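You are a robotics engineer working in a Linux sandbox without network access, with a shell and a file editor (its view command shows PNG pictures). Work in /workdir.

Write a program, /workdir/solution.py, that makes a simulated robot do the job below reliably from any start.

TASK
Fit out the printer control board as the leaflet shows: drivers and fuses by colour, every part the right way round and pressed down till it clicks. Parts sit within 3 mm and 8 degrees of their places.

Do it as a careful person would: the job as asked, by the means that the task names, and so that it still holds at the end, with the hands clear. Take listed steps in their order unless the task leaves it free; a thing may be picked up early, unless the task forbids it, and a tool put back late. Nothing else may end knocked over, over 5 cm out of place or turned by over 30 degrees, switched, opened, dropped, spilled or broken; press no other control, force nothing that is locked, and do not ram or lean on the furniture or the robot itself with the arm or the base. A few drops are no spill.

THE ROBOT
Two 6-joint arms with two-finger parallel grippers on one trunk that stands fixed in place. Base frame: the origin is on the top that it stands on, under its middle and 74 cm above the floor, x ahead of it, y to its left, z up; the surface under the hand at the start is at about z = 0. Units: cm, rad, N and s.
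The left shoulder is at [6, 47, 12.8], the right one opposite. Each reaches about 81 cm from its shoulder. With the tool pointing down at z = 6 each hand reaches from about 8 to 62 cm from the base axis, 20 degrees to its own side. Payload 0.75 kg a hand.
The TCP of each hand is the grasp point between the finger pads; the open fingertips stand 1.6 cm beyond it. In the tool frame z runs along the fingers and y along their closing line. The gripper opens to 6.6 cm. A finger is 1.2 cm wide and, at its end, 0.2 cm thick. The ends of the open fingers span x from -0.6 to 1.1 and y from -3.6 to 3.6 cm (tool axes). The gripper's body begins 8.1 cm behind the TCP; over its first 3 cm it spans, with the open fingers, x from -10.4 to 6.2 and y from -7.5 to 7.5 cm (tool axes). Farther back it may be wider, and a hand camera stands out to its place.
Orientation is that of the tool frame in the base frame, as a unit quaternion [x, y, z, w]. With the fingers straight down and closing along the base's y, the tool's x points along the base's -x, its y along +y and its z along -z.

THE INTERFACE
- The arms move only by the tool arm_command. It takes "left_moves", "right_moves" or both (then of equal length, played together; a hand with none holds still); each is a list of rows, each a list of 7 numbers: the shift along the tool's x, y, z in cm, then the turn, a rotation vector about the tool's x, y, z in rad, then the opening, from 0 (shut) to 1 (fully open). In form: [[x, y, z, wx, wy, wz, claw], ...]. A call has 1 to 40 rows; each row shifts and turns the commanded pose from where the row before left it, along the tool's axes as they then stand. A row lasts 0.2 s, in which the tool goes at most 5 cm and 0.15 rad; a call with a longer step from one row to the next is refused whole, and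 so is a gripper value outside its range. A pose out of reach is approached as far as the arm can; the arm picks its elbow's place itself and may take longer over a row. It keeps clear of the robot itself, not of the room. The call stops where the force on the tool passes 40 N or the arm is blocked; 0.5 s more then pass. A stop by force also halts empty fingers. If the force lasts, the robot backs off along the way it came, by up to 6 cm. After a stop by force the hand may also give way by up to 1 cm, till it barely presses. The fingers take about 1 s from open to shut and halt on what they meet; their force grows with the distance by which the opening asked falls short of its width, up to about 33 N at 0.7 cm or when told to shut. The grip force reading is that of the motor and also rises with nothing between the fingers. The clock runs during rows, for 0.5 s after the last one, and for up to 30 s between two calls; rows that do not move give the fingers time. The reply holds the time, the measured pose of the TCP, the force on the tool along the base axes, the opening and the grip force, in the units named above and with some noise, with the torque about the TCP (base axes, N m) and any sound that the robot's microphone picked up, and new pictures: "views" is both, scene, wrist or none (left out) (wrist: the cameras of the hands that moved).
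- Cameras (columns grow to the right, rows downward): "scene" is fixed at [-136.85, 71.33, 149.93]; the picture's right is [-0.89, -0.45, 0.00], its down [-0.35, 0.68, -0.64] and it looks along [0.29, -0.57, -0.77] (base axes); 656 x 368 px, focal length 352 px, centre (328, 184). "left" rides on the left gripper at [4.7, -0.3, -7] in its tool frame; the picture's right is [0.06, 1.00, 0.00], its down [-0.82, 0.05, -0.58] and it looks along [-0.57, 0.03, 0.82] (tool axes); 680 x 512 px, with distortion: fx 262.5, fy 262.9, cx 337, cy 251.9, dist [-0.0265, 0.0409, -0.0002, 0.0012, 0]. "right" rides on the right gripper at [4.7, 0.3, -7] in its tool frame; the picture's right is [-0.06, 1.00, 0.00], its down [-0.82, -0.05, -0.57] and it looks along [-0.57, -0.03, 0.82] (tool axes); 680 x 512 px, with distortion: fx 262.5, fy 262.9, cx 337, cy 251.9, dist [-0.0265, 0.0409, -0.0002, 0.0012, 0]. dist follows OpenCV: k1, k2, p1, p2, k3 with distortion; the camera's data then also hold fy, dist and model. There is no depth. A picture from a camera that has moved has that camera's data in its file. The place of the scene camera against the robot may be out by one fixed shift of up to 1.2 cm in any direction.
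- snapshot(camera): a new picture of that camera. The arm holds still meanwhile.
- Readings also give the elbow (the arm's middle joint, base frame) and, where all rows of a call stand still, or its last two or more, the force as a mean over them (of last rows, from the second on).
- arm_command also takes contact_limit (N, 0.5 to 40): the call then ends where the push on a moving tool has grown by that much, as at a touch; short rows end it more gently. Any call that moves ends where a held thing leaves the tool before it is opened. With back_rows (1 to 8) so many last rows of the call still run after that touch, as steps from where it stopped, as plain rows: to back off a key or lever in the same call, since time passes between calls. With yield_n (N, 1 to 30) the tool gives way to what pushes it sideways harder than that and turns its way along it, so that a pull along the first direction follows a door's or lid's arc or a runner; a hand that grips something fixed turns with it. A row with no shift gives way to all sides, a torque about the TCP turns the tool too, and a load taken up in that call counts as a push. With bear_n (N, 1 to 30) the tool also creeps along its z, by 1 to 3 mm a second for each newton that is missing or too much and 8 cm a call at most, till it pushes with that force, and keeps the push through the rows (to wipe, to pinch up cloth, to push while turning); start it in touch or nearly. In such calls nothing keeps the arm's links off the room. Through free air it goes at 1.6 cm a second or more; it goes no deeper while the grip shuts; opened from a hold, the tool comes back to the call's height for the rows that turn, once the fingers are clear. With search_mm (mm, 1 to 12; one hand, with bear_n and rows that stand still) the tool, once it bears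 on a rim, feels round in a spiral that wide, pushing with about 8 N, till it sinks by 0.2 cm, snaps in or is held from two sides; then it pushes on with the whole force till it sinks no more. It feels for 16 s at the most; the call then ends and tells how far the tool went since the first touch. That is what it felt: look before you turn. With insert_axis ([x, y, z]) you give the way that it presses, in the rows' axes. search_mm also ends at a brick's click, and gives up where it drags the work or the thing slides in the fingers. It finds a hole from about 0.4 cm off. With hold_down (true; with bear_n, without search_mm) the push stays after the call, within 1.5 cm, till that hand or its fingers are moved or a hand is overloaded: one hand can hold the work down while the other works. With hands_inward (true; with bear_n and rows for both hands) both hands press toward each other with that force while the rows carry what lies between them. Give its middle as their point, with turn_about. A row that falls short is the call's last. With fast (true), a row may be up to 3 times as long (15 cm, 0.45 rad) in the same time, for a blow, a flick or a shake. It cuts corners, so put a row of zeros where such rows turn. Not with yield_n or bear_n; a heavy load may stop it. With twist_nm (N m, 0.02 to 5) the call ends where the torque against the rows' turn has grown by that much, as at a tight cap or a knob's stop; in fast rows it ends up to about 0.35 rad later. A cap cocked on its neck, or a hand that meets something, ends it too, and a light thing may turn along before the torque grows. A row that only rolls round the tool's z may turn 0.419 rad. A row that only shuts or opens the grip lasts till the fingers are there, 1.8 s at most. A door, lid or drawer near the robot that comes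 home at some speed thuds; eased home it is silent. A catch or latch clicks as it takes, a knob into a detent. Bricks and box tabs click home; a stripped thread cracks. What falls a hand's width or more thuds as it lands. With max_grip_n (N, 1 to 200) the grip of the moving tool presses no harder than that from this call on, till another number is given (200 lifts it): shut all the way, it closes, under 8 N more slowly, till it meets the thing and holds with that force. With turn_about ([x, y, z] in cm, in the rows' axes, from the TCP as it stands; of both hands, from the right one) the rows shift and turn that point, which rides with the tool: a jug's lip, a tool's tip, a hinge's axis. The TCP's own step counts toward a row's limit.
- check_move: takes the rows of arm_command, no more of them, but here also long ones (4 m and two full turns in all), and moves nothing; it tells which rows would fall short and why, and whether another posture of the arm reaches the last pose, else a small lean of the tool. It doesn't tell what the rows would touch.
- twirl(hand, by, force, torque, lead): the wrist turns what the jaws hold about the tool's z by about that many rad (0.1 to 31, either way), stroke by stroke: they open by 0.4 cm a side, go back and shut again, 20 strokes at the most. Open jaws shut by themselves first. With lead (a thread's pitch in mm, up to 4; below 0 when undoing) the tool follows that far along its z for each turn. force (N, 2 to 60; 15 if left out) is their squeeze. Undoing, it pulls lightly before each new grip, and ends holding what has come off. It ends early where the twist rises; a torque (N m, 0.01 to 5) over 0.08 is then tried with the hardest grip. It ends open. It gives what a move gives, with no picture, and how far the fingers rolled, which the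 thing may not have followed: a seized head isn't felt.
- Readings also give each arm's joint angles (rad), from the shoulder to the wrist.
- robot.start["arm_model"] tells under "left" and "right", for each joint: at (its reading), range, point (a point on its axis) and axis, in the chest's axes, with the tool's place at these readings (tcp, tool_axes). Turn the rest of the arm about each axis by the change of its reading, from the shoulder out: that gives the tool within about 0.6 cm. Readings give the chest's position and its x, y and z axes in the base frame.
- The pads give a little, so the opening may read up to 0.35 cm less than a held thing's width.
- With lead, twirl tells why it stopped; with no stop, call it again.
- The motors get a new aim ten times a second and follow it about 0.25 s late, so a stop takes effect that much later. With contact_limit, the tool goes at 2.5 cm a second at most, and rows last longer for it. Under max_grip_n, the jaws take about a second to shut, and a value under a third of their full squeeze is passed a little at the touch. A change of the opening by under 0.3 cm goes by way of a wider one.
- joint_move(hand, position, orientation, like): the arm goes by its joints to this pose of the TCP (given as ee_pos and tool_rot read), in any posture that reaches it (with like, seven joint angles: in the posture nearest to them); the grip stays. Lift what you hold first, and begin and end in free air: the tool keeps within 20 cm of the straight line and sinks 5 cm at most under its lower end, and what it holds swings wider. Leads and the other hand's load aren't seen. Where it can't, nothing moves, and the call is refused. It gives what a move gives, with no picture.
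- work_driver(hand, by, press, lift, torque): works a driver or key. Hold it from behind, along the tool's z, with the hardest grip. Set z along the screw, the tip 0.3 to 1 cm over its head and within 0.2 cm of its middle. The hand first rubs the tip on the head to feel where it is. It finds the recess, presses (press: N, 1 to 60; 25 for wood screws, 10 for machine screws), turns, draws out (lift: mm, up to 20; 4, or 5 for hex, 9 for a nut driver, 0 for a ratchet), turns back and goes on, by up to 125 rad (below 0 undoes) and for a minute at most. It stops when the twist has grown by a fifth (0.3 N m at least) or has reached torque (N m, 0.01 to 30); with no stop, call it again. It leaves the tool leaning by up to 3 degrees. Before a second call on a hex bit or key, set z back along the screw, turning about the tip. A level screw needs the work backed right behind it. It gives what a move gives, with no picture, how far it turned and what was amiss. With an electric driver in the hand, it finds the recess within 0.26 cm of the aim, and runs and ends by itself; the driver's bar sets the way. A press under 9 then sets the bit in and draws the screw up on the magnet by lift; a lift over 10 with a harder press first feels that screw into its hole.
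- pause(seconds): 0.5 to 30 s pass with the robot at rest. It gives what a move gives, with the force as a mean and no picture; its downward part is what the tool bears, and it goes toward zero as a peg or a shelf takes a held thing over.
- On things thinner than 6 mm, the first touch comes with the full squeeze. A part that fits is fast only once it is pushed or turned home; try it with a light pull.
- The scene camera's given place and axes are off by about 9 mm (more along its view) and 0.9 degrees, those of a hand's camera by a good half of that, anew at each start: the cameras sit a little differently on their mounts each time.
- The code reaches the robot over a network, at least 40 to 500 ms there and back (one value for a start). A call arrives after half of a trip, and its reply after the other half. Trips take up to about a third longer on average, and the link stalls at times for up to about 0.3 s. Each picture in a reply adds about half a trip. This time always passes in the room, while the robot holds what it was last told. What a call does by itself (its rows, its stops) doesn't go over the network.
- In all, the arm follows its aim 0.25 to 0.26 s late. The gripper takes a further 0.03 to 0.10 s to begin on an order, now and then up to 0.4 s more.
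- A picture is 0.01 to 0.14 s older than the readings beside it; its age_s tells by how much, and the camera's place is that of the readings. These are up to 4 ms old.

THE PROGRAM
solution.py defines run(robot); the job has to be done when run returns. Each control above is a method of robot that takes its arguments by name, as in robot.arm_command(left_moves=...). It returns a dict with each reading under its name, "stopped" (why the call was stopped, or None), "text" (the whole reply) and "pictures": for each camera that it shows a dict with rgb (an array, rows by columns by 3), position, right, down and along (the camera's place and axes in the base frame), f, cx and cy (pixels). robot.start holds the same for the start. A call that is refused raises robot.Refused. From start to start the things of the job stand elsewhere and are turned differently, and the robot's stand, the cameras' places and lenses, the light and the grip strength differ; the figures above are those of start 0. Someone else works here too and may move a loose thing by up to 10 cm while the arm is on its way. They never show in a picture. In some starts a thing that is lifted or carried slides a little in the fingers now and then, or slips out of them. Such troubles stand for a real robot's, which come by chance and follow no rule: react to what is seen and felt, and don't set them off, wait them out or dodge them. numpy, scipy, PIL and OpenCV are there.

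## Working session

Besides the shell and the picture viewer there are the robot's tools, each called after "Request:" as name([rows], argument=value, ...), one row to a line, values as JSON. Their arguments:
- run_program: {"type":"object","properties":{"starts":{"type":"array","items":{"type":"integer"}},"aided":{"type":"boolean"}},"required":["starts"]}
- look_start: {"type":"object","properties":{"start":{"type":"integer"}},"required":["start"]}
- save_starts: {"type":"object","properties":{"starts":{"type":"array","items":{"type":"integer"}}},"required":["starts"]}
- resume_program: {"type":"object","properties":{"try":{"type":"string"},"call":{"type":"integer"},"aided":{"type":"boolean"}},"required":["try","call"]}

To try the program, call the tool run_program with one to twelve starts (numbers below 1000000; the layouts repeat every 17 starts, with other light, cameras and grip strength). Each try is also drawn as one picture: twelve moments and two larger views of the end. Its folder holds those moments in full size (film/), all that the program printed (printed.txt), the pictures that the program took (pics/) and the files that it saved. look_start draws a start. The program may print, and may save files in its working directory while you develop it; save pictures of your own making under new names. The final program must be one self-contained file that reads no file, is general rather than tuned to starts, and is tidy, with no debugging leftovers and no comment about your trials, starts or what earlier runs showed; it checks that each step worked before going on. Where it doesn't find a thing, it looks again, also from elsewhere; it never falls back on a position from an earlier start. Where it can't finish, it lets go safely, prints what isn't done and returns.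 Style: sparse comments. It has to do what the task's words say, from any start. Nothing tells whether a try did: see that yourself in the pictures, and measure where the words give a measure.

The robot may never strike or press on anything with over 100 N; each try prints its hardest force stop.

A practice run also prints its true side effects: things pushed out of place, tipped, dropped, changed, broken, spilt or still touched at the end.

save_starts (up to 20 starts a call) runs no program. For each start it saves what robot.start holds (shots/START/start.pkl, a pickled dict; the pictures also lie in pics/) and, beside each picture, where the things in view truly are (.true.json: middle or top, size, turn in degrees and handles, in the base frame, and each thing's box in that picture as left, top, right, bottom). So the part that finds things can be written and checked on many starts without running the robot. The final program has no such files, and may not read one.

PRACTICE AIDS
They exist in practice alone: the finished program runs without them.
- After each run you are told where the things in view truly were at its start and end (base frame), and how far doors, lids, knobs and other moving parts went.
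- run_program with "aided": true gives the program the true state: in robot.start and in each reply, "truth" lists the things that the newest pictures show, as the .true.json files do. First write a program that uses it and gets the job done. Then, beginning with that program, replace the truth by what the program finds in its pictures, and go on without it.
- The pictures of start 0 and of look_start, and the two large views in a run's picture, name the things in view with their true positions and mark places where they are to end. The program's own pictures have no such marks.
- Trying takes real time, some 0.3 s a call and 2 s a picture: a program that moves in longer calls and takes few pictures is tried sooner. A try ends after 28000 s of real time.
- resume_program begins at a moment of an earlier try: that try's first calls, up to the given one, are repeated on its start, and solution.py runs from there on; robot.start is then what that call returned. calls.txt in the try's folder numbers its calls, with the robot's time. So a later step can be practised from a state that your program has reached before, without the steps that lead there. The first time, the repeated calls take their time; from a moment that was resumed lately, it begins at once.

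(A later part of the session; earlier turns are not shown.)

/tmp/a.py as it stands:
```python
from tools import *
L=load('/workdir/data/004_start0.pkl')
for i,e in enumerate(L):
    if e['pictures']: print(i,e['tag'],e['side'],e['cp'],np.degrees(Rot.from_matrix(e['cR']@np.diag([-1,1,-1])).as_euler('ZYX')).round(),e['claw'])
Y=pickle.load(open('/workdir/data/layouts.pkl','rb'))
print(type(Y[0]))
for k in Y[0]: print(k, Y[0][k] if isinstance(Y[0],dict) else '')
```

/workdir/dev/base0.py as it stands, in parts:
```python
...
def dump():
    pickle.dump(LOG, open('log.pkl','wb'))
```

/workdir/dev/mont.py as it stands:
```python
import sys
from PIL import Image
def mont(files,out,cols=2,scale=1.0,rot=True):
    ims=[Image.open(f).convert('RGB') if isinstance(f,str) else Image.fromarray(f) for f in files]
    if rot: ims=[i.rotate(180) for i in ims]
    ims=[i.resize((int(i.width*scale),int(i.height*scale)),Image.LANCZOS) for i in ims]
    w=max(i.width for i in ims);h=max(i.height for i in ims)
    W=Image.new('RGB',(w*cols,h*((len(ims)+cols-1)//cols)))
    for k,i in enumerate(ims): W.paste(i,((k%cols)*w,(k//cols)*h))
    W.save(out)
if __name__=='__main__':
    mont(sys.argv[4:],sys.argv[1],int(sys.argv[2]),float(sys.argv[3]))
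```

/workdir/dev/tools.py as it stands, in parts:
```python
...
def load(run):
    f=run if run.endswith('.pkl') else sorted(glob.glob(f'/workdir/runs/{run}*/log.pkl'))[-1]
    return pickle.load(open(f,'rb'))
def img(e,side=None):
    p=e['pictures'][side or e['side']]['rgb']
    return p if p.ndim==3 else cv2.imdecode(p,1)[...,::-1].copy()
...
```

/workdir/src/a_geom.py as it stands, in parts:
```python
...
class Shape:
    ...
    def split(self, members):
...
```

```bash
cd /workdir/dev; echo $PYTHONPATH; cat > /workdir/py <<'E'
#!/bin/bash
export OPENBLAS_NUM_THREADS=1 PYTHONDONTWRITEBYTECODE=1 PYTHONPATH=/workdir/dev:/workdir/src:$PYTHONPATH
exec python "$@"
E
chmod +x /workdir/py; /workdir/py /tmp/a.py | cut -c1-330
```

```text
2 leaf left [51.198 15.8   16.441] [  0. -60.   0.] 1
3 leaf left [51.198  5.8   16.441] [  0. -60.   0.] 1
4 leaf left [55.03   5.8   24.028] [  0. -60.   0.] 1
5 leaf left [47.591  9.8    9.3  ] [  0. -35.   0.] 1
8 leaf right [55.03  -4.2   24.028] [  0. -60.   0.] 1
9 leaf right [ 55.03  -14.2    24.028] [  0. -60.   0.] 1
10 leaf right [ 51.198 -14.2    16.441] [  0. -60.   0.] 1
11 leaf right [51.198 -4.2   16.441] [  0. -60.   0.] 1
12 leaf right [47.591 -9.2    9.3  ] [  0. -35.   0.] 1
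15 yellow left [42.4 23.   2.8] [-100.  -15.    0.] 1
17 yellow left [42.4 23.   2.8] [-20. -15.   0.] 1
19 yellow left [42.4 23.   2.8] [ 70. -15.   0.] 1
22 sink left [42.   3.3  3. ] [-100.  -15.    0.] 1
24 sink left [42.   3.3  3. ] [-20. -15.   0.] 1
27 pink left [30.6  6.   3.7] [-90. -15.  -0.] 1
29 pink left [30.6  6.   3.7] [-10. -15.   0.] 1
32 stick left [26.3 14.   6.7] [-170.  -15.    0.] 1
34 stick left [26.3 14.   6.7] [-90. -15.  -0.] 1
36 stick left [26.3 14.   6.7] [-10. -15.   0.] 1
40 radio right [ 32.3 -34.1   3. ] [-30. -15.  -0.] 1
42 radio right [ 32.3 -34.1   3. ] [ 40. -15.  -0.] 1
44 radio right [ 32.3 -34.1   3. ] [ 90. -15.   0.] 1
46 radio right [ 32.3 -34.1   3. ] [170. -15.   0.] 1
49 plug right [ 40.2 -37.9   3.4] [170. -15.   0.] 1
51 plug right [ 40.2 -37.9   3.4] [ 90. -15.   0.] 1
53 plug right [ 40.2 -37.9   3.4] [ 40. -15.  -0.] 1
55 plug right [ 40.2 -37.9   3.4] [-90. -15.  -0.] 1
58 fuse right [ 27.  -15.3   4.7] [-20. -15.   0.] 1
60 fuse right [ 27.  -15.3   4.7] [ 60. -15.   0.] 1
62 fuse right [ 27.  -15.3   4.7] [170. -15.   0.] 1
<class 'list'>
{'name': 'purple motor driver', 'centre': [31.4, 22.4, 0.6], 'size': [1.6, 2.0, 1.1], 'yaw': 54.0, 'tilt': 0, 'foot_top_z': [0.0, 1.1], 'box': [427, 91, 454, 119]} 
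{'name': 'red motor driver', 'centre': [42.1, -1.6, 0.6], 'size': [1.6, 2.0, 1.1], 'yaw': -96.0, 'tilt': 0, 'foot_top_z': [0.0, 1.1], 'box': [224, 189, 239, 207]} 
{'name': 'yellow motor driver', 'centre': [42.4, 23.0, 0.6], 'size': [1.6, 2.0, 1.1], 'yaw': 6.0, 'tilt': 0, 'foot_top_z': [0.0, 1.1], 'box': [415, 195, 434, 210]} 
{'name': 'pink motor driver', 'centre': [30.6, 6.0, 0.6], 'size': [1.6, 2.0, 1.1], 'yaw': -95.0, 'tilt': 180, 'foot_top_z': [0.0, 1.1], 'box': [274, 81, 290, 106]} 
{'name': 'blue fuse', 'centre': [27.0, -15.3, 1.7], 'size': [0.5, 1.9, 1.9], 'yaw': -154.0, 'tilt': 0, 'foot_top_z': [0.7, 2.6], 'box': [-24, 6, 26, 37]} 
{'name': 'narrow terminal plug', 'centre': [40.2, -37.9, 1.2], 'size': [1.5, 1.3, 2.3], 'yaw': -37.0, 'tilt': 0, 'foot_top_z': [0.0, 2.3]} 
{'name': 'radio module', 'centre': [32.3, -34.1, 0.8], 'size': [2.6, 1.6, 1.5], 'yaw': -179.0, 'tilt': 0, 'foot_top_z': [0.0, 1.5]} 
{'name': 'memory card', 'centre': [26.6, 16.8, 2.2], 'size': [2.4, 0.2, 3.2], 'yaw': -96.0, 'tilt': 0, 'foot_top_z': [0.6, 3.8], 'box': [381, 38, 414, 48]} 
{'name': 'memory stick', 'centre': [26.0, 11.4, 2.9], 'size': [1.8, 0.8, 4.5], 'yaw': -96.0, 'tilt': 0, 'foot_top_z': [0.6, 5.1], 'box': [323, 22, 347, 42]} 
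{'name': 'heat sink', 'centre': [42.0, 3.3, 0.8], 'size': [1.9, 1.4, 1.6], 'yaw': 69.0, 'tilt': 0, 'foot_top_z': [0.0, 1.6], 'box': [259, 189, 280, 209]} 
{'name': 'heat sink', 'centre': [32.6, -29.9, 0.8], 'size': [1.9, 1.4, 1.6], 'yaw': 82.0, 'tilt': 0, 'foot_top_z': [0.0, 1.6]} 
{'name': 'heat sink', 'centre': [43.7, -32.3, 0.8], 'size': [1.9, 1.4, 1.6], 'yaw': 65.0, 'tilt': 0, 'foot_top_z': [0.0, 1.6], 'box': [-60, 192, -8, 216]} 
{'name': 'driver holder', 'centre': [31.9, 13.6, 0.9], 'size': [10.4, 15.6, 1.8], 'yaw': -96.0, 'tilt': 0, 'foot_top_z': [0.0, 1.8], 'box': [302, -4, 428, 185]} 
{'name': 'fuse holder', 'centre': [19.2, -26.3, 0.7], 'size': [11.2, 15.6, 1.4], 'yaw': -97.0, 'tilt': 0, 'foot_top_z': [0.0, 1.4], 'box': [-109, -30, -69, 20]} 
{'name': 'retaining cap', 'centre': [38.2, 25.5, 0.8], 'size': [1.8, 1.8, 1.5], 'yaw': -90.0, 'tilt': 0, 'foot_top_z': [0.0, 1.5], 'box': [443, 161, 462, 180]} 
{'name': 'drive yoke', 'centre': [24.7, 24.8, 1.2], 'size': [1.7, 1.7, 2.4], 'yaw': -90.0, 'tilt': 0, 'foot_top_z': [0.0, 2.4], 'box': [474, -3, 510, 30]} 
{'name': 'idler gear', 'centre': [31.4, 27.5, 0.8], 'size': [3.9, 3.8, 1.5], 'yaw': -90.0, 'tilt': 0, 'foot_top_z': [0.0, 1.5]} 
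{'name': 'spur gear', 'centre': [38.7, 32.5, 0.6], 'size': [4.9, 4.8, 1.2], 'yaw': -90.0, 'tilt': 0, 'foot_top_z': [0.0, 1.2]} 
{'name': 'leaflet', 'centre': [56.8, 0.8, 13.3], 'size': [42.0, 19.3, 26.5], 'yaw': -90.0, 'tilt': 0, 'foot_top_z': [0.0, 26.5]} 
{'name': 'wide terminal plug', 'centre': [18.4, -6.6, 1.2], 'size': [3.0, 1.3, 2.3], 'yaw': -120.0, 'tilt': 0, 'foot_top_z': [0.0, 2.3]} 
{'name': 'heat sink', 'centre': [8.5, 5.9, 0.8], 'size': [1.9, 1.4, 1.6], 'yaw': -97.0, 'tilt': 0, 'foot_top_z': [0.0, 1.6]} 
{'name': 'large gear', 'centre': [24.2, 33.0, 0.8], 'size': [4.9, 4.8, 1.5], 'yaw': -90.0, 'tilt': 0, 'foot_top_z': [0.0, 1.5]} 
{'name': 'red fuse', 'centre': [12.4, -20.6, 0.9], 'size': [0.5, 1.9, 1.9], 'yaw': -24.0, 'tilt': 90, 'foot_top_z': [0.6, 1.1]} 
{'name': 'relay', 'centre': [13.2, -11.4, 1.5], 'size': [1.6, 2.0, 2.9], 'yaw': -131.0, 'tilt': 0, 'foot_top_z': [0.0, 2.9]} 
{'name': 'new tyre', 'centre': [26.4, -70.5, 2.2], 'size': [10.5, 10.3, 4.4], 'yaw': -90.0, 'tilt': 0, 'foot_top_z': [0.0, 4.4]} 
{'name': 'bearing bridge', 'centre': [36.0, 50.3, 1.6], 'size': [19.1, 3.4, 1.0], 'yaw': -90.0, 'tilt': 0, 'foot_top_z': [1.1, 2.1]} 
{'name': 'brown fuse', 'centre': [11.3, -23.5, 0.5], 'size': [0.5, 1.9, 1.9], 'yaw': -7.0, 'tilt': 108, 'foot_top_z': [0.0, 1.1]} 
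{'name': 'small gear', 'centre': [30.7, 34.5, 0.8], 'size': [1.9, 1.9, 1.5], 'yaw': -90.0, 'tilt': 0, 'foot_top_z': [0.0, 1.5]} 
{'name': 'shaft holder', 'centre': [43.2, 58.5, 0.9], 'size': [14.0, 4.4, 1.8], 'yaw': -90.0, 'tilt': 0, 'foot_top_z': [0.0, 1.8]} 
```

```bash
cd /workdir; cat > /tmp/a.py <<'E'
from tools import *
L=load('/workdir/data/004_start0.pkl')
mont([img(L[i]) for i in (2,3,10,11)],'tmp/a.png',2,1.3)
ims=[]
for e in L:
    if e['pictures'] and e['tag']!='leaf':
        im=img(e)[60:260,237:437]
        ims.append(np.clip(im*1.3,0,255).astype(np.uint8))
mont(ims,'tmp/b.png',7,1.3)
E
./py /tmp/a.py
```

```text
(no output)
```

View /workdir/tmp/a.png

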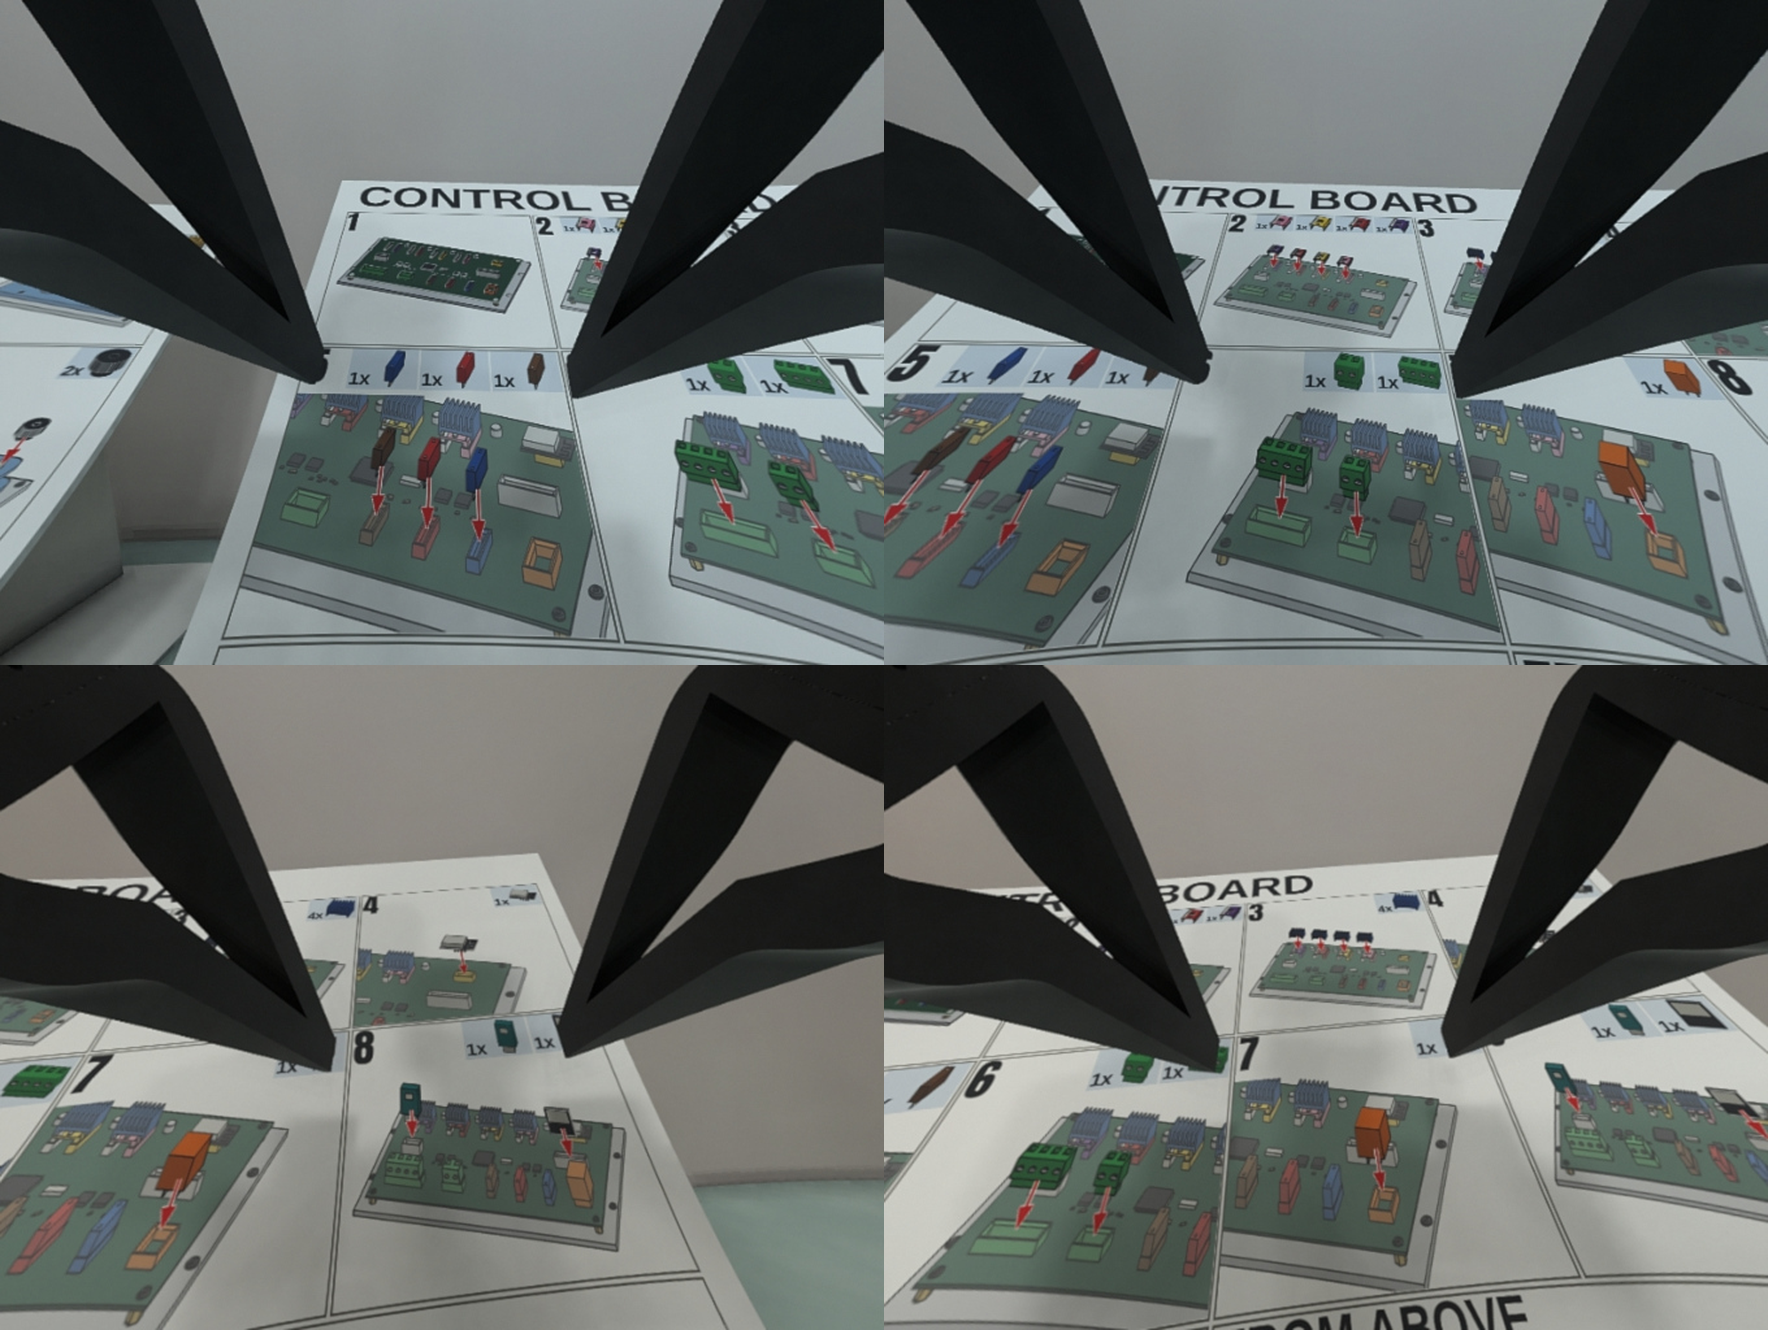

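View /workdir/tmp/b.png

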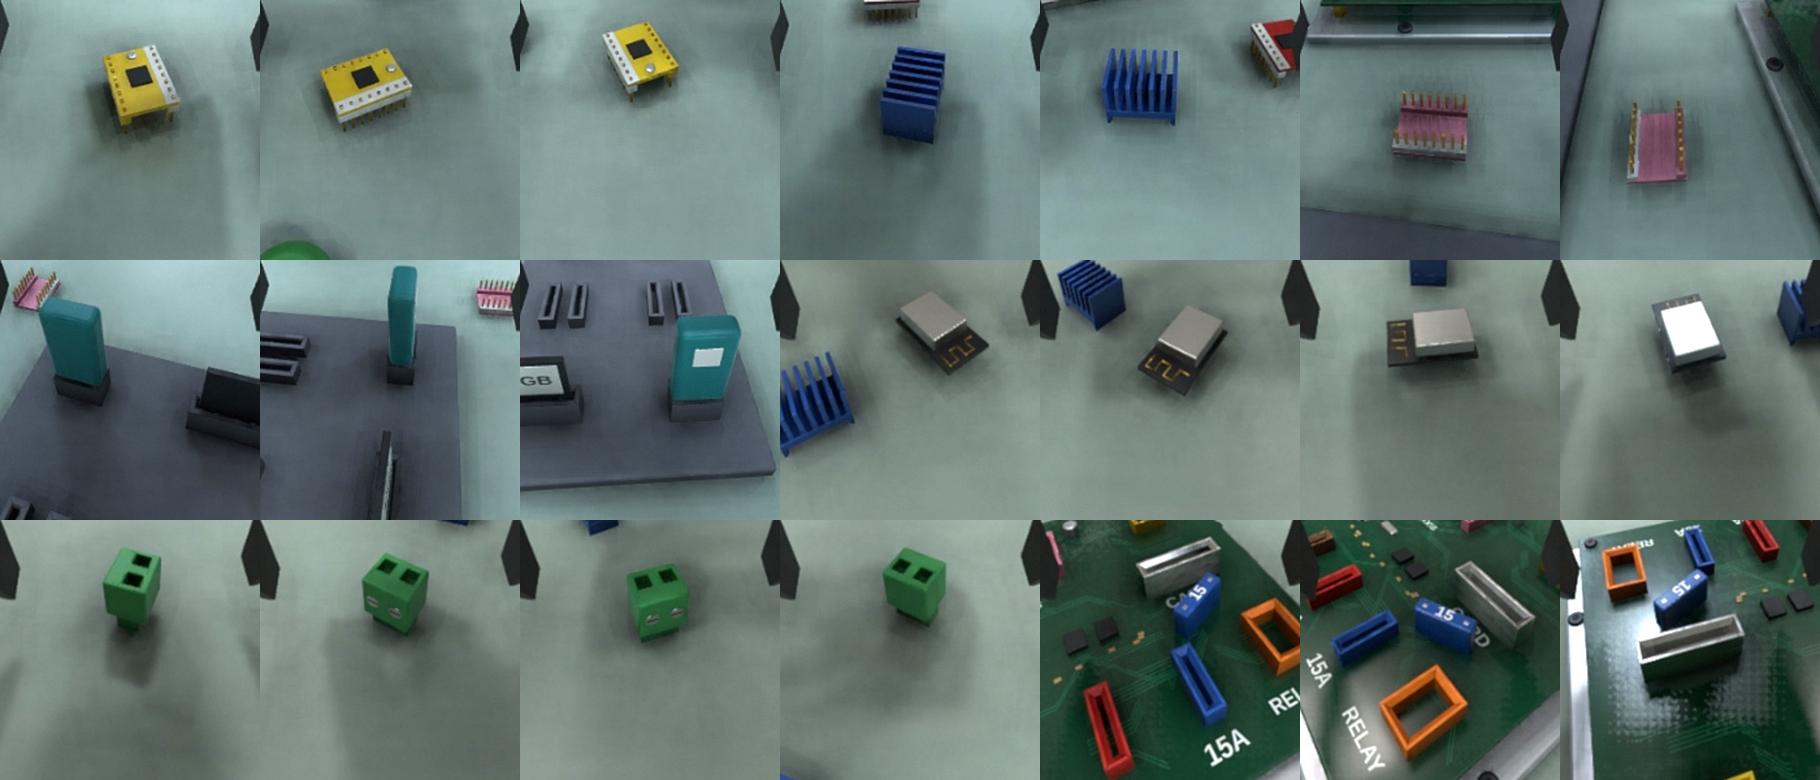

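```bash
cd /workdir; cat > /tmp/a.py <<'E'
from tools import *
L=load('/workdir/data/006_start12.pkl')
ims=[]
for i,e in enumerate(L):
    if e['pictures']:
        print(i,e['tag'],e['side'],e['cp'],np.degrees(Rot.from_matrix(e['cR']@np.diag([-1,1,-1])).as_euler('ZYX')).round(),e['claw']); ims.append(img(e))
mont(ims,'tmp/a.png',6,.48)
print(L[-1]['text'])
E
./py /tmp/a.py
```

```text
1 survey left [37. 28. 17.] [-90.   0.   0.] 0.9954545454545456
2 survey left [37. 17. 17.] [-90.   0.   0.] 0.9954545454545456
3 survey left [37.  6. 17.] [-90.   0.   0.] 0.9954545454545456
4 survey left [17.  6. 17.] [-90.   0.   0.] 0.9954545454545456
5 survey left [17. 17. 17.] [-90.   0.   0.] 0.9954545454545456
6 survey left [17. 26. 17.] [-90.   0.   0.] 0.9954545454545456
7 board left [26.  4. 14.] [-60.   0.   0.] 0.9954545454545456
8 board left [30. -2.  8.] [0. 0. 0.] 0.9954545454545456
9 board left [28. -2.  6.] [-90.  -5.   0.] 0.9954545454545456
10 board left [28. -3.  5.] [-170.    0.    0.] 0.9954545454545456
12 survey right [ 37. -42.  17.] [90.  0.  0.] 1
13 survey right [ 37. -31.  17.] [90.  0.  0.] 1
14 survey right [ 37. -20.  17.] [90.  0.  0.] 1
15 survey right [37. -9. 17.] [90.  0.  0.] 1
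16 survey right [16. -9. 17.] [90.  0.  0.] 1
17 survey right [ 14. -20.  17.] [90.  0.  0.] 1
18 survey right [ 16. -29.  17.] [90.  0.  0.] 1
19 survey right [ 24. -41.  17.] [90.  0.  0.] 1
20 board right [ 26. -10.  14.] [60.  0.  0.] 1
21 board right [30. -6.  8.] [0. 0. 0.] 1
22 board right [28. -8.  6.] [90. -5.  0.] 1
23 board right [28. -6.  5.] [170.   0.   0.] 1
24 board right [26. -6.  5.] [ 70. -40.   0.] 1
25 board right [ 26. -10.   6.] [70. 20.  0.] 1
time_s: 60.4
left_ee_pos: [29.92, 30.09, 21.85]
left_tool_rot: [0.502, 0.865, 0.001, -0.002]
left_force: [2.3, -2.1, -1.3]
left_ft_torque: [0.02, -0.04, -0.01]
left_width: 6.57
left_gripper_force: 0.0
left_joint angles: [0.616, -0.215, 0.0, 1.838, 0.0, 1.522, -0.435]
left_elbow: [5.49, 47.3, 43.42]
right_ee_pos: [26.1, -10.08, 6.17]
right_tool_rot: [-0.564, 0.809, -0.094, -0.138]
right_force: [-5.5, -12.4, -0.4]
right_ft_torque: [0.17, 0.1, -0.02]
right_width: 6.62
right_gripper_force: 0.0
right_joint angles: [1.091, 0.538, 0.0, 1.391, -0.038, 1.548, -0.12]
right_elbow: [15.46, -28.55, 35.7]
right joints allow a turn about the tool's z of: [3.142, -2.793]
chest position: [0.0, 0.01, 12.8]
chest axes: [[1.0, 0.0, 0.0], [0.0, 1.0, 0.0], [0.0, 0.0, 1.0]]
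```

View /workdir/tmp/a.png

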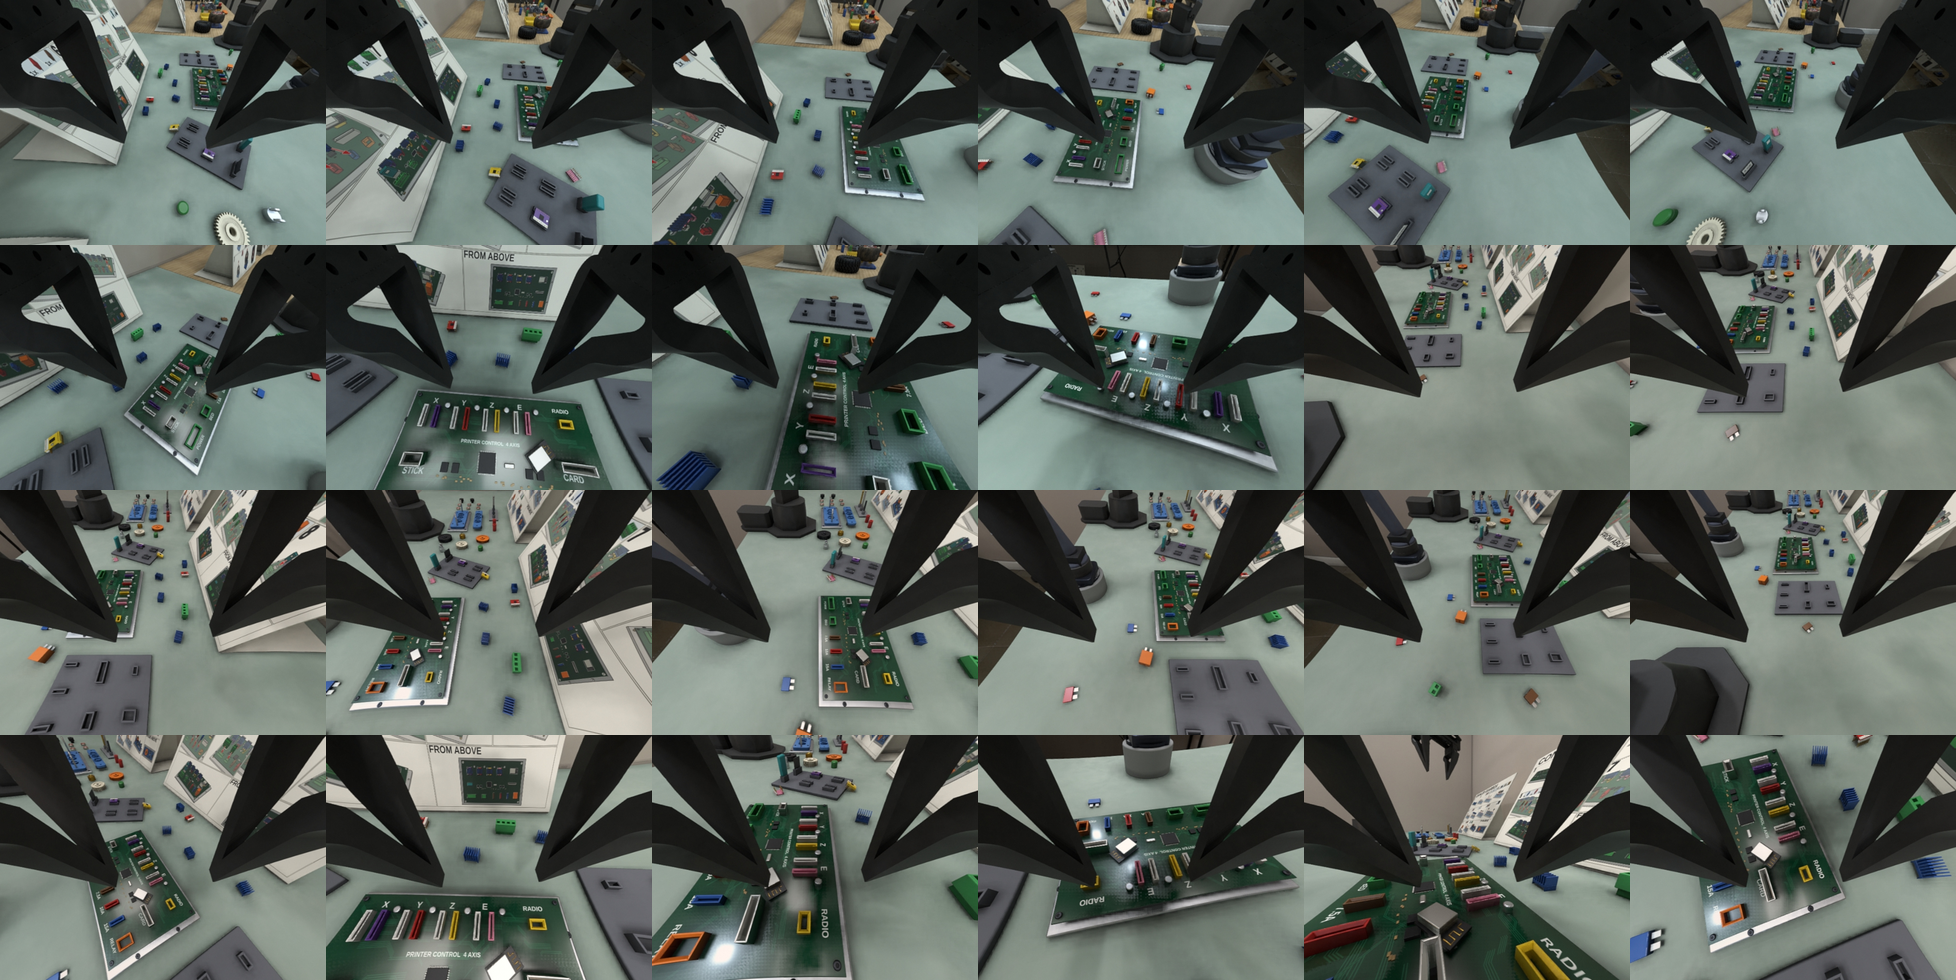

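```bash
cd /workdir; cat > /tmp/a.py <<'E'
from tools import *
L=load('/workdir/data/007_start8.pkl')
ims=[]
for i,e in enumerate(L):
    if e['tag']=='claw':
        print(i,e['side'],e['claw'],e[e['side']+'_width'])
        if e['claw'] in (1,.3,0):
            im=img(e)[170:330,205:475].astype(float)
            ims.append(np.clip(255*(im/160)**.6,0,255).astype(np.uint8))
mont(ims,'tmp/a.png',3,2.4,rot=False)
ims=[np.clip(255*(img(e)/200)**.6,0,255).astype(np.uint8) for e in L if e['tag']=='grip']
mont(ims[1:],'tmp/b.png',2,1.3)
E
./py /tmp/a.py
```

```text
14 right 1 6.56
15 right 0.7 4.6
16 right 0.45 2.97
17 right 0.3 1.95
18 right 0.1 0.73
19 right 0 0.01
96 left 1 6.59
97 left 0.7 4.6
98 left 0.45 3.0
99 left 0.3 1.99
100 left 0.1 0.62
101 left 0 0.0
```

View /workdir/tmp/a.png

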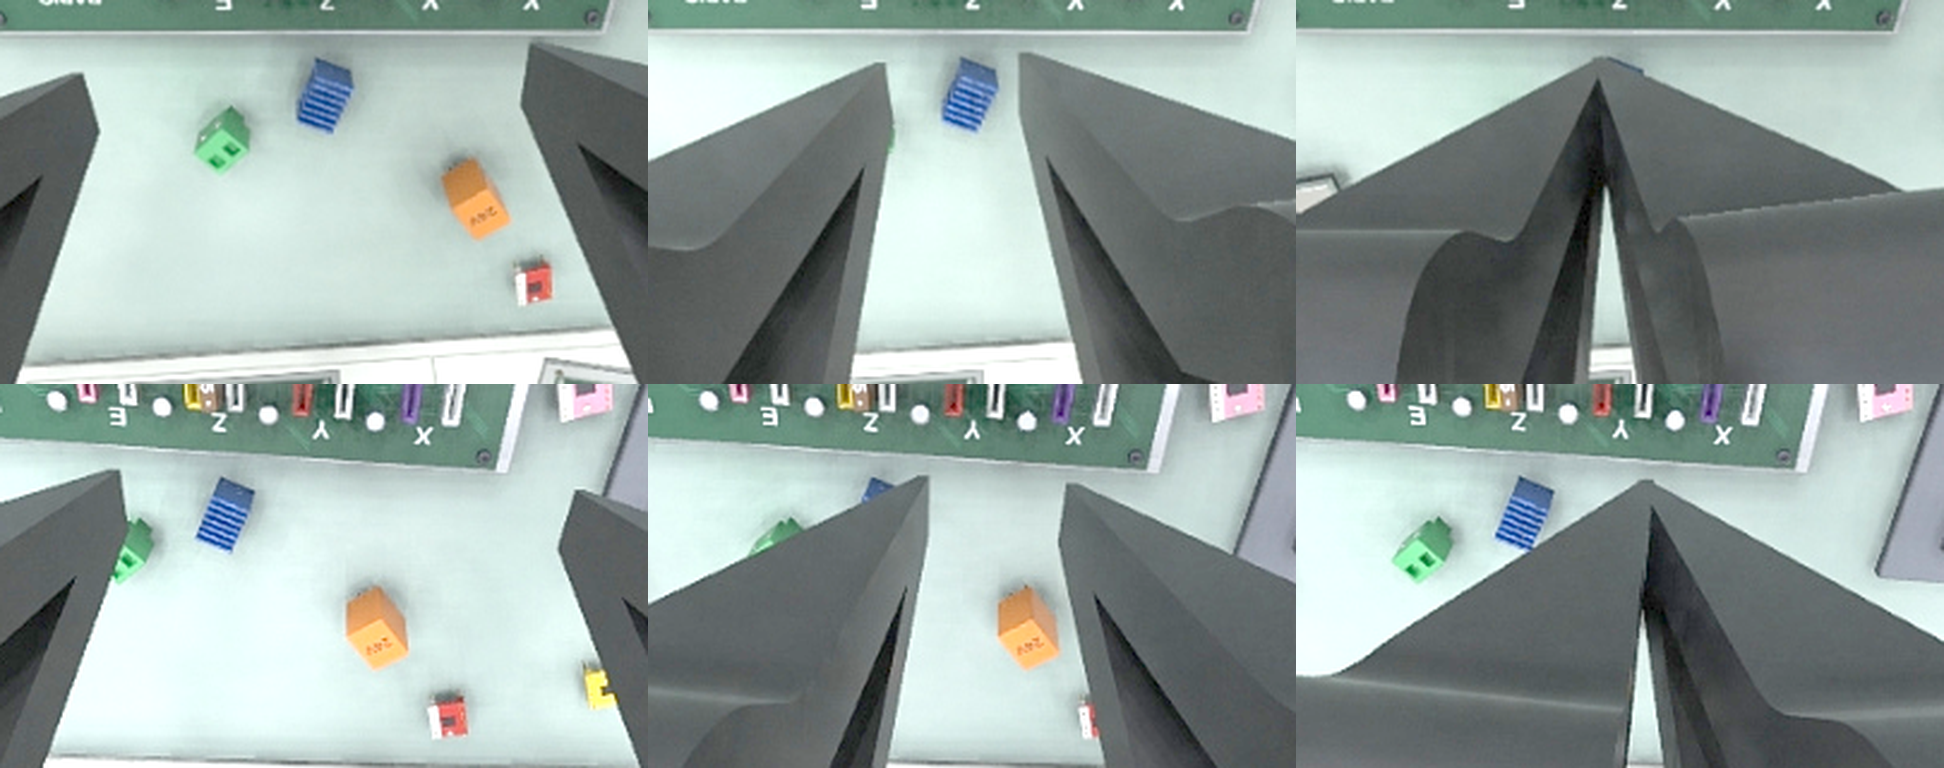

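View /workdir/tmp/b.png

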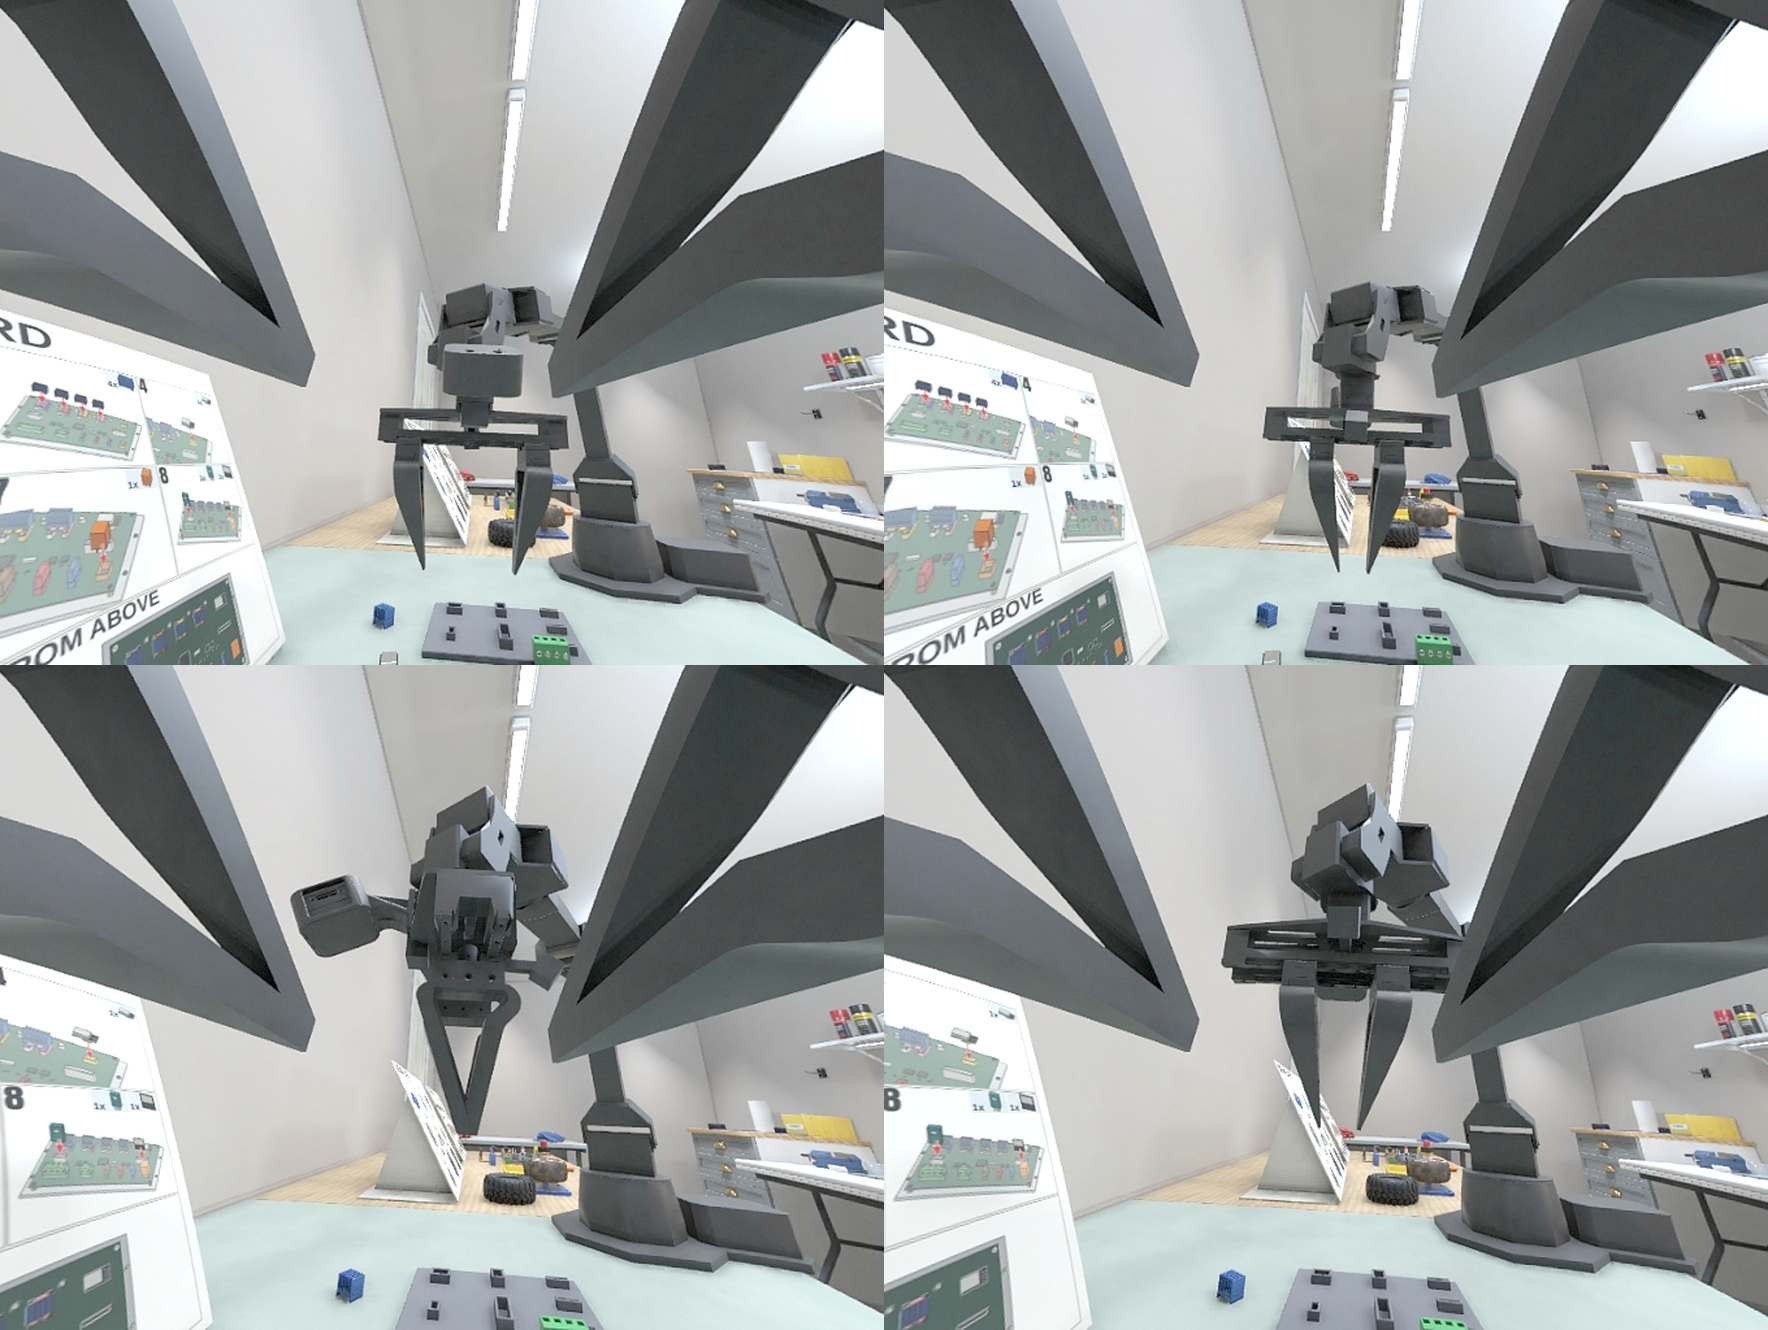

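```bash
cd /workdir; cat > /tmp/a.py <<'E'
from tools import *
import glob
# hue / chroma / brightness scatter of all survey pictures after white balance from the table
def table(ims):
    a=np.vstack([cv2.blur(i[:230].astype(np.float32),(5,5))[::4,::4].reshape(-1,3) for i in ims])+1
    u,v=np.log(a[:,0]/a[:,1]),np.log(a[:,2]/a[:,1])
    ok=(u>-.3)&(u<-.05)&(v>-.2)&(v<.1)&(u+v<-.1)
    ok&=a[:,1]>.7*np.median(a[ok,1])
    return np.median(a[ok],0)
P=[];G={}
for f in sorted(glob.glob('data/00[56]*.pkl')):
    L=load(f)
    for s in('left','right'):
        ims=[img(e) for e in L if e['side']==s and e['tag']=='survey']
        t=table(ims);G[f.split('start')[1][:-4],s]=t
        for e in L:
            if e['side']==s and e['pictures']:
                a=img(e)[:230].astype(np.float32)*(np.array([140,160,150])/t).astype(np.float32)
                g=np.abs(cv2.Laplacian(cv2.GaussianBlur(a,(0,0),1),-1)).sum(2)+np.abs(cv2.Sobel(a,-1,1,0)).sum(2)/8+np.abs(cv2.Sobel(a,-1,0,1)).sum(2)/8
                a=a[g<22]; c=np.ptp(a,axis=1)
                P.append(a[(np.random.rand(len(a))<np.where((c>38)|((c>16)&(a[:,1]<a.max(1))),1,.02))])
P=np.vstack(P); print(len(P)); np.random.shuffle(P)
pickle.dump(G,open('data/tables.pkl','wb'))
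a=P[:,0]-P[:,1:].mean(1); b=(P[:,1]-P[:,2])*.866; h=np.degrees(np.arctan2(b,a))%360; c=np.hypot(a,b); m=P.max(1)
im=np.full((900,1480,3),255,np.uint8)
x=((h+40)%360*4).astype(int)+20
im[np.clip(440-c*2,0,449).astype(int),x]=np.clip(P,0,255)
k=c>6
im[np.clip(890-430*np.ptp(P,axis=1)/m,450,899).astype(int)[k],x[k]]=np.clip(P,0,255)[k]
for hh in range(-40,320,20): cv2.putText(im,str(hh),((hh+40)*4+12,455),0,.4,(0,0,0))
for cc in range(0,220,20): cv2.putText(im,str(cc),(0,444-2*cc),0,.35,(0,0,0))
for cc in range(0,10): cv2.putText(im,'.%d'%cc,(0,894-43*cc),0,.35,(0,0,0))
cv2.imwrite('tmp/a.png',im[...,::-1])
E
./py /tmp/a.py
```

```text
2725807/tmp/a.py:29: RuntimeWarning: invalid value encountered in divide
  im[np.clip(890-430*np.ptp(P,axis=1)/m,450,899).astype(int)[k],x[k]]=np.clip(P,0,255)[k]
/tmp/a.py:29: RuntimeWarning: invalid value encountered in cast
  im[np.clip(890-430*np.ptp(P,axis=1)/m,450,899).astype(int)[k],x[k]]=np.clip(P,0,255)[k]
```

View /workdir/tmp/a.png

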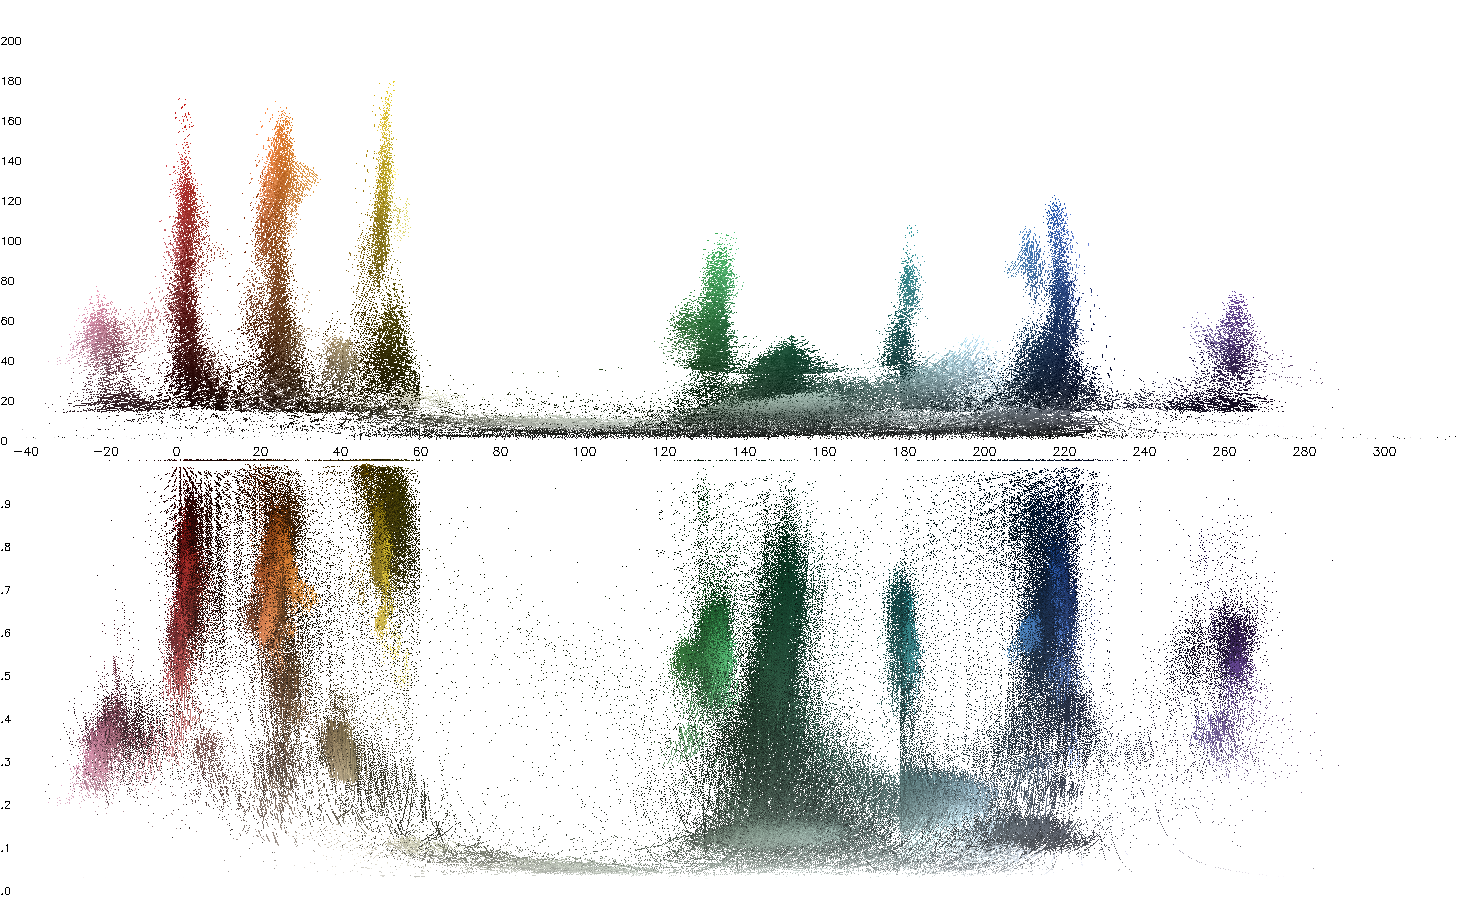

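```bash
cd /workdir; cat > /tmp/a.py <<'E'
from tools import *
import glob
G=pickle.load(open('data/tables.pkl','rb'))
for f in sorted(glob.glob('data/00[56]*.pkl')):
    L=load(f); n=f.split('start')[1][:-4]
    for s in('left','right'):
        o=[]
        for e in L:
            if e['side']==s and e['pictures']:
                a=cv2.blur(img(e)[:230].astype(np.float32),(5,5))[::4,::4].reshape(-1,3)/G[n,s]
                ok=(a.min(1)>.7)&(np.ptp(a,axis=1)<.3)
                if ok.mean()>.25:
                    m=np.median(a[ok]/a[ok,1:2],0); o.append((m[0],m[2],np.median(a[ok,1])))
        o=np.array(o); print(n,s[0],G[n,s].round(),o.min(0).round(2),o.max(0).round(2))
E
./py /tmp/a.py
```

```text
0 l [122. 146. 145.] [0.98 0.99 0.82] [1.01 1.01 1.  ]
0 r [127. 141. 133.] [0.99 1.   0.89] [1.01 1.01 1.07]
1 l [160. 190. 191.] [0.99 1.   0.9 ] [1.01 1.   1.12]
1 r [152. 177. 175.] [0.99 1.   0.89] [1.   1.01 1.04]
2 l [174. 211. 214.] [0.99 1.   0.84] [1.   1.   1.08]
2 r [157. 182. 183.] [1.   0.99 0.87] [1.   1.01 1.03]
3 l [139. 152. 138.] [0.99 0.99 0.9 ] [1.   1.   1.01]
3 r [142. 156. 140.] [0.99 0.99 0.94] [1.   1.01 1.16]
4 l [140. 166. 172.] [0.99 1.   0.85] [1.   1.01 1.1 ]
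4 r [168. 192. 195.] [0.98 1.   0.85] [1.01 1.01 1.04]
5 l [177. 199. 193.] [0.99 1.   0.9 ] [1.   1.01 1.04]
5 r [170. 192. 182.] [0.99 1.   0.88] [1.   1.01 1.07]
10 l [145. 157. 146.] [0.99 0.98 0.82] [1.01 1.01 1.05]
10 r [133. 145. 135.] [0.99 0.99 0.85] [1.   1.01 1.04]
11 l [132. 157. 146.] [0.99 0.99 0.8 ] [1.   1.01 1.07]
11 r [128. 148. 140.] [1.   0.99 0.88] [1.01 1.01 1.12]
12 l [131. 152. 145.] [0.99 0.99 0.88] [1.   1.   1.04]
12 r [138. 149. 138.] [0.98 0.99 0.89] [1.   1.01 1.06]
13 l [129. 140. 132.] [0.98 0.99 0.78] [1.  1.  1.1]
13 r [127. 141. 129.] [0.99 0.99 0.89] [1.   1.01 1.16]
14 l [161. 190. 183.] [0.99 0.99 0.89] [1.   1.   1.08]
14 r [150. 171. 166.] [0.99 1.   0.9 ] [1.   1.01 1.08]
15 l [131. 146. 140.] [1.   1.   0.87] [1.01 1.   1.1 ]
15 r [51. 59. 59.] [0.99 1.   0.87] [1.01 1.02 1.06]
16 l [130. 145. 131.] [1.   0.99 0.88] [1.   1.01 1.08]
16 r [133. 145. 130.] [0.99 0.99 0.86] [1.   1.01 1.08]
17 l [140. 159. 150.] [1.   0.99 0.94] [1.   1.01 1.07]
17 r [129. 149. 140.] [0.99 1.   0.87] [1.   1.01 1.1 ]
6 l [133. 151. 148.] [0.99 1.   0.89] [1.   1.01 1.06]
6 r [127. 141. 135.] [1.   0.99 0.89] [1.   1.01 1.15]
7 l [119. 135. 128.] [1.   0.99 0.82] [1.   1.01 1.08]
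7 r [133. 148. 141.] [0.99 0.99 0.88] [1.01 1.01 1.05]
8 l [139. 158. 156.] [0.99 1.   0.9 ] [1.   1.01 1.07]
8 r [133. 151. 145.] [0.99 0.99 0.91] [1.   1.01 1.07]
9 l [115. 142. 141.] [0.99 0.99 0.86] [1.01 1.01 1.05]
9 r [130. 146. 136.] [0.99 0.99 0.87] [1.01 1.01 1.07]
```

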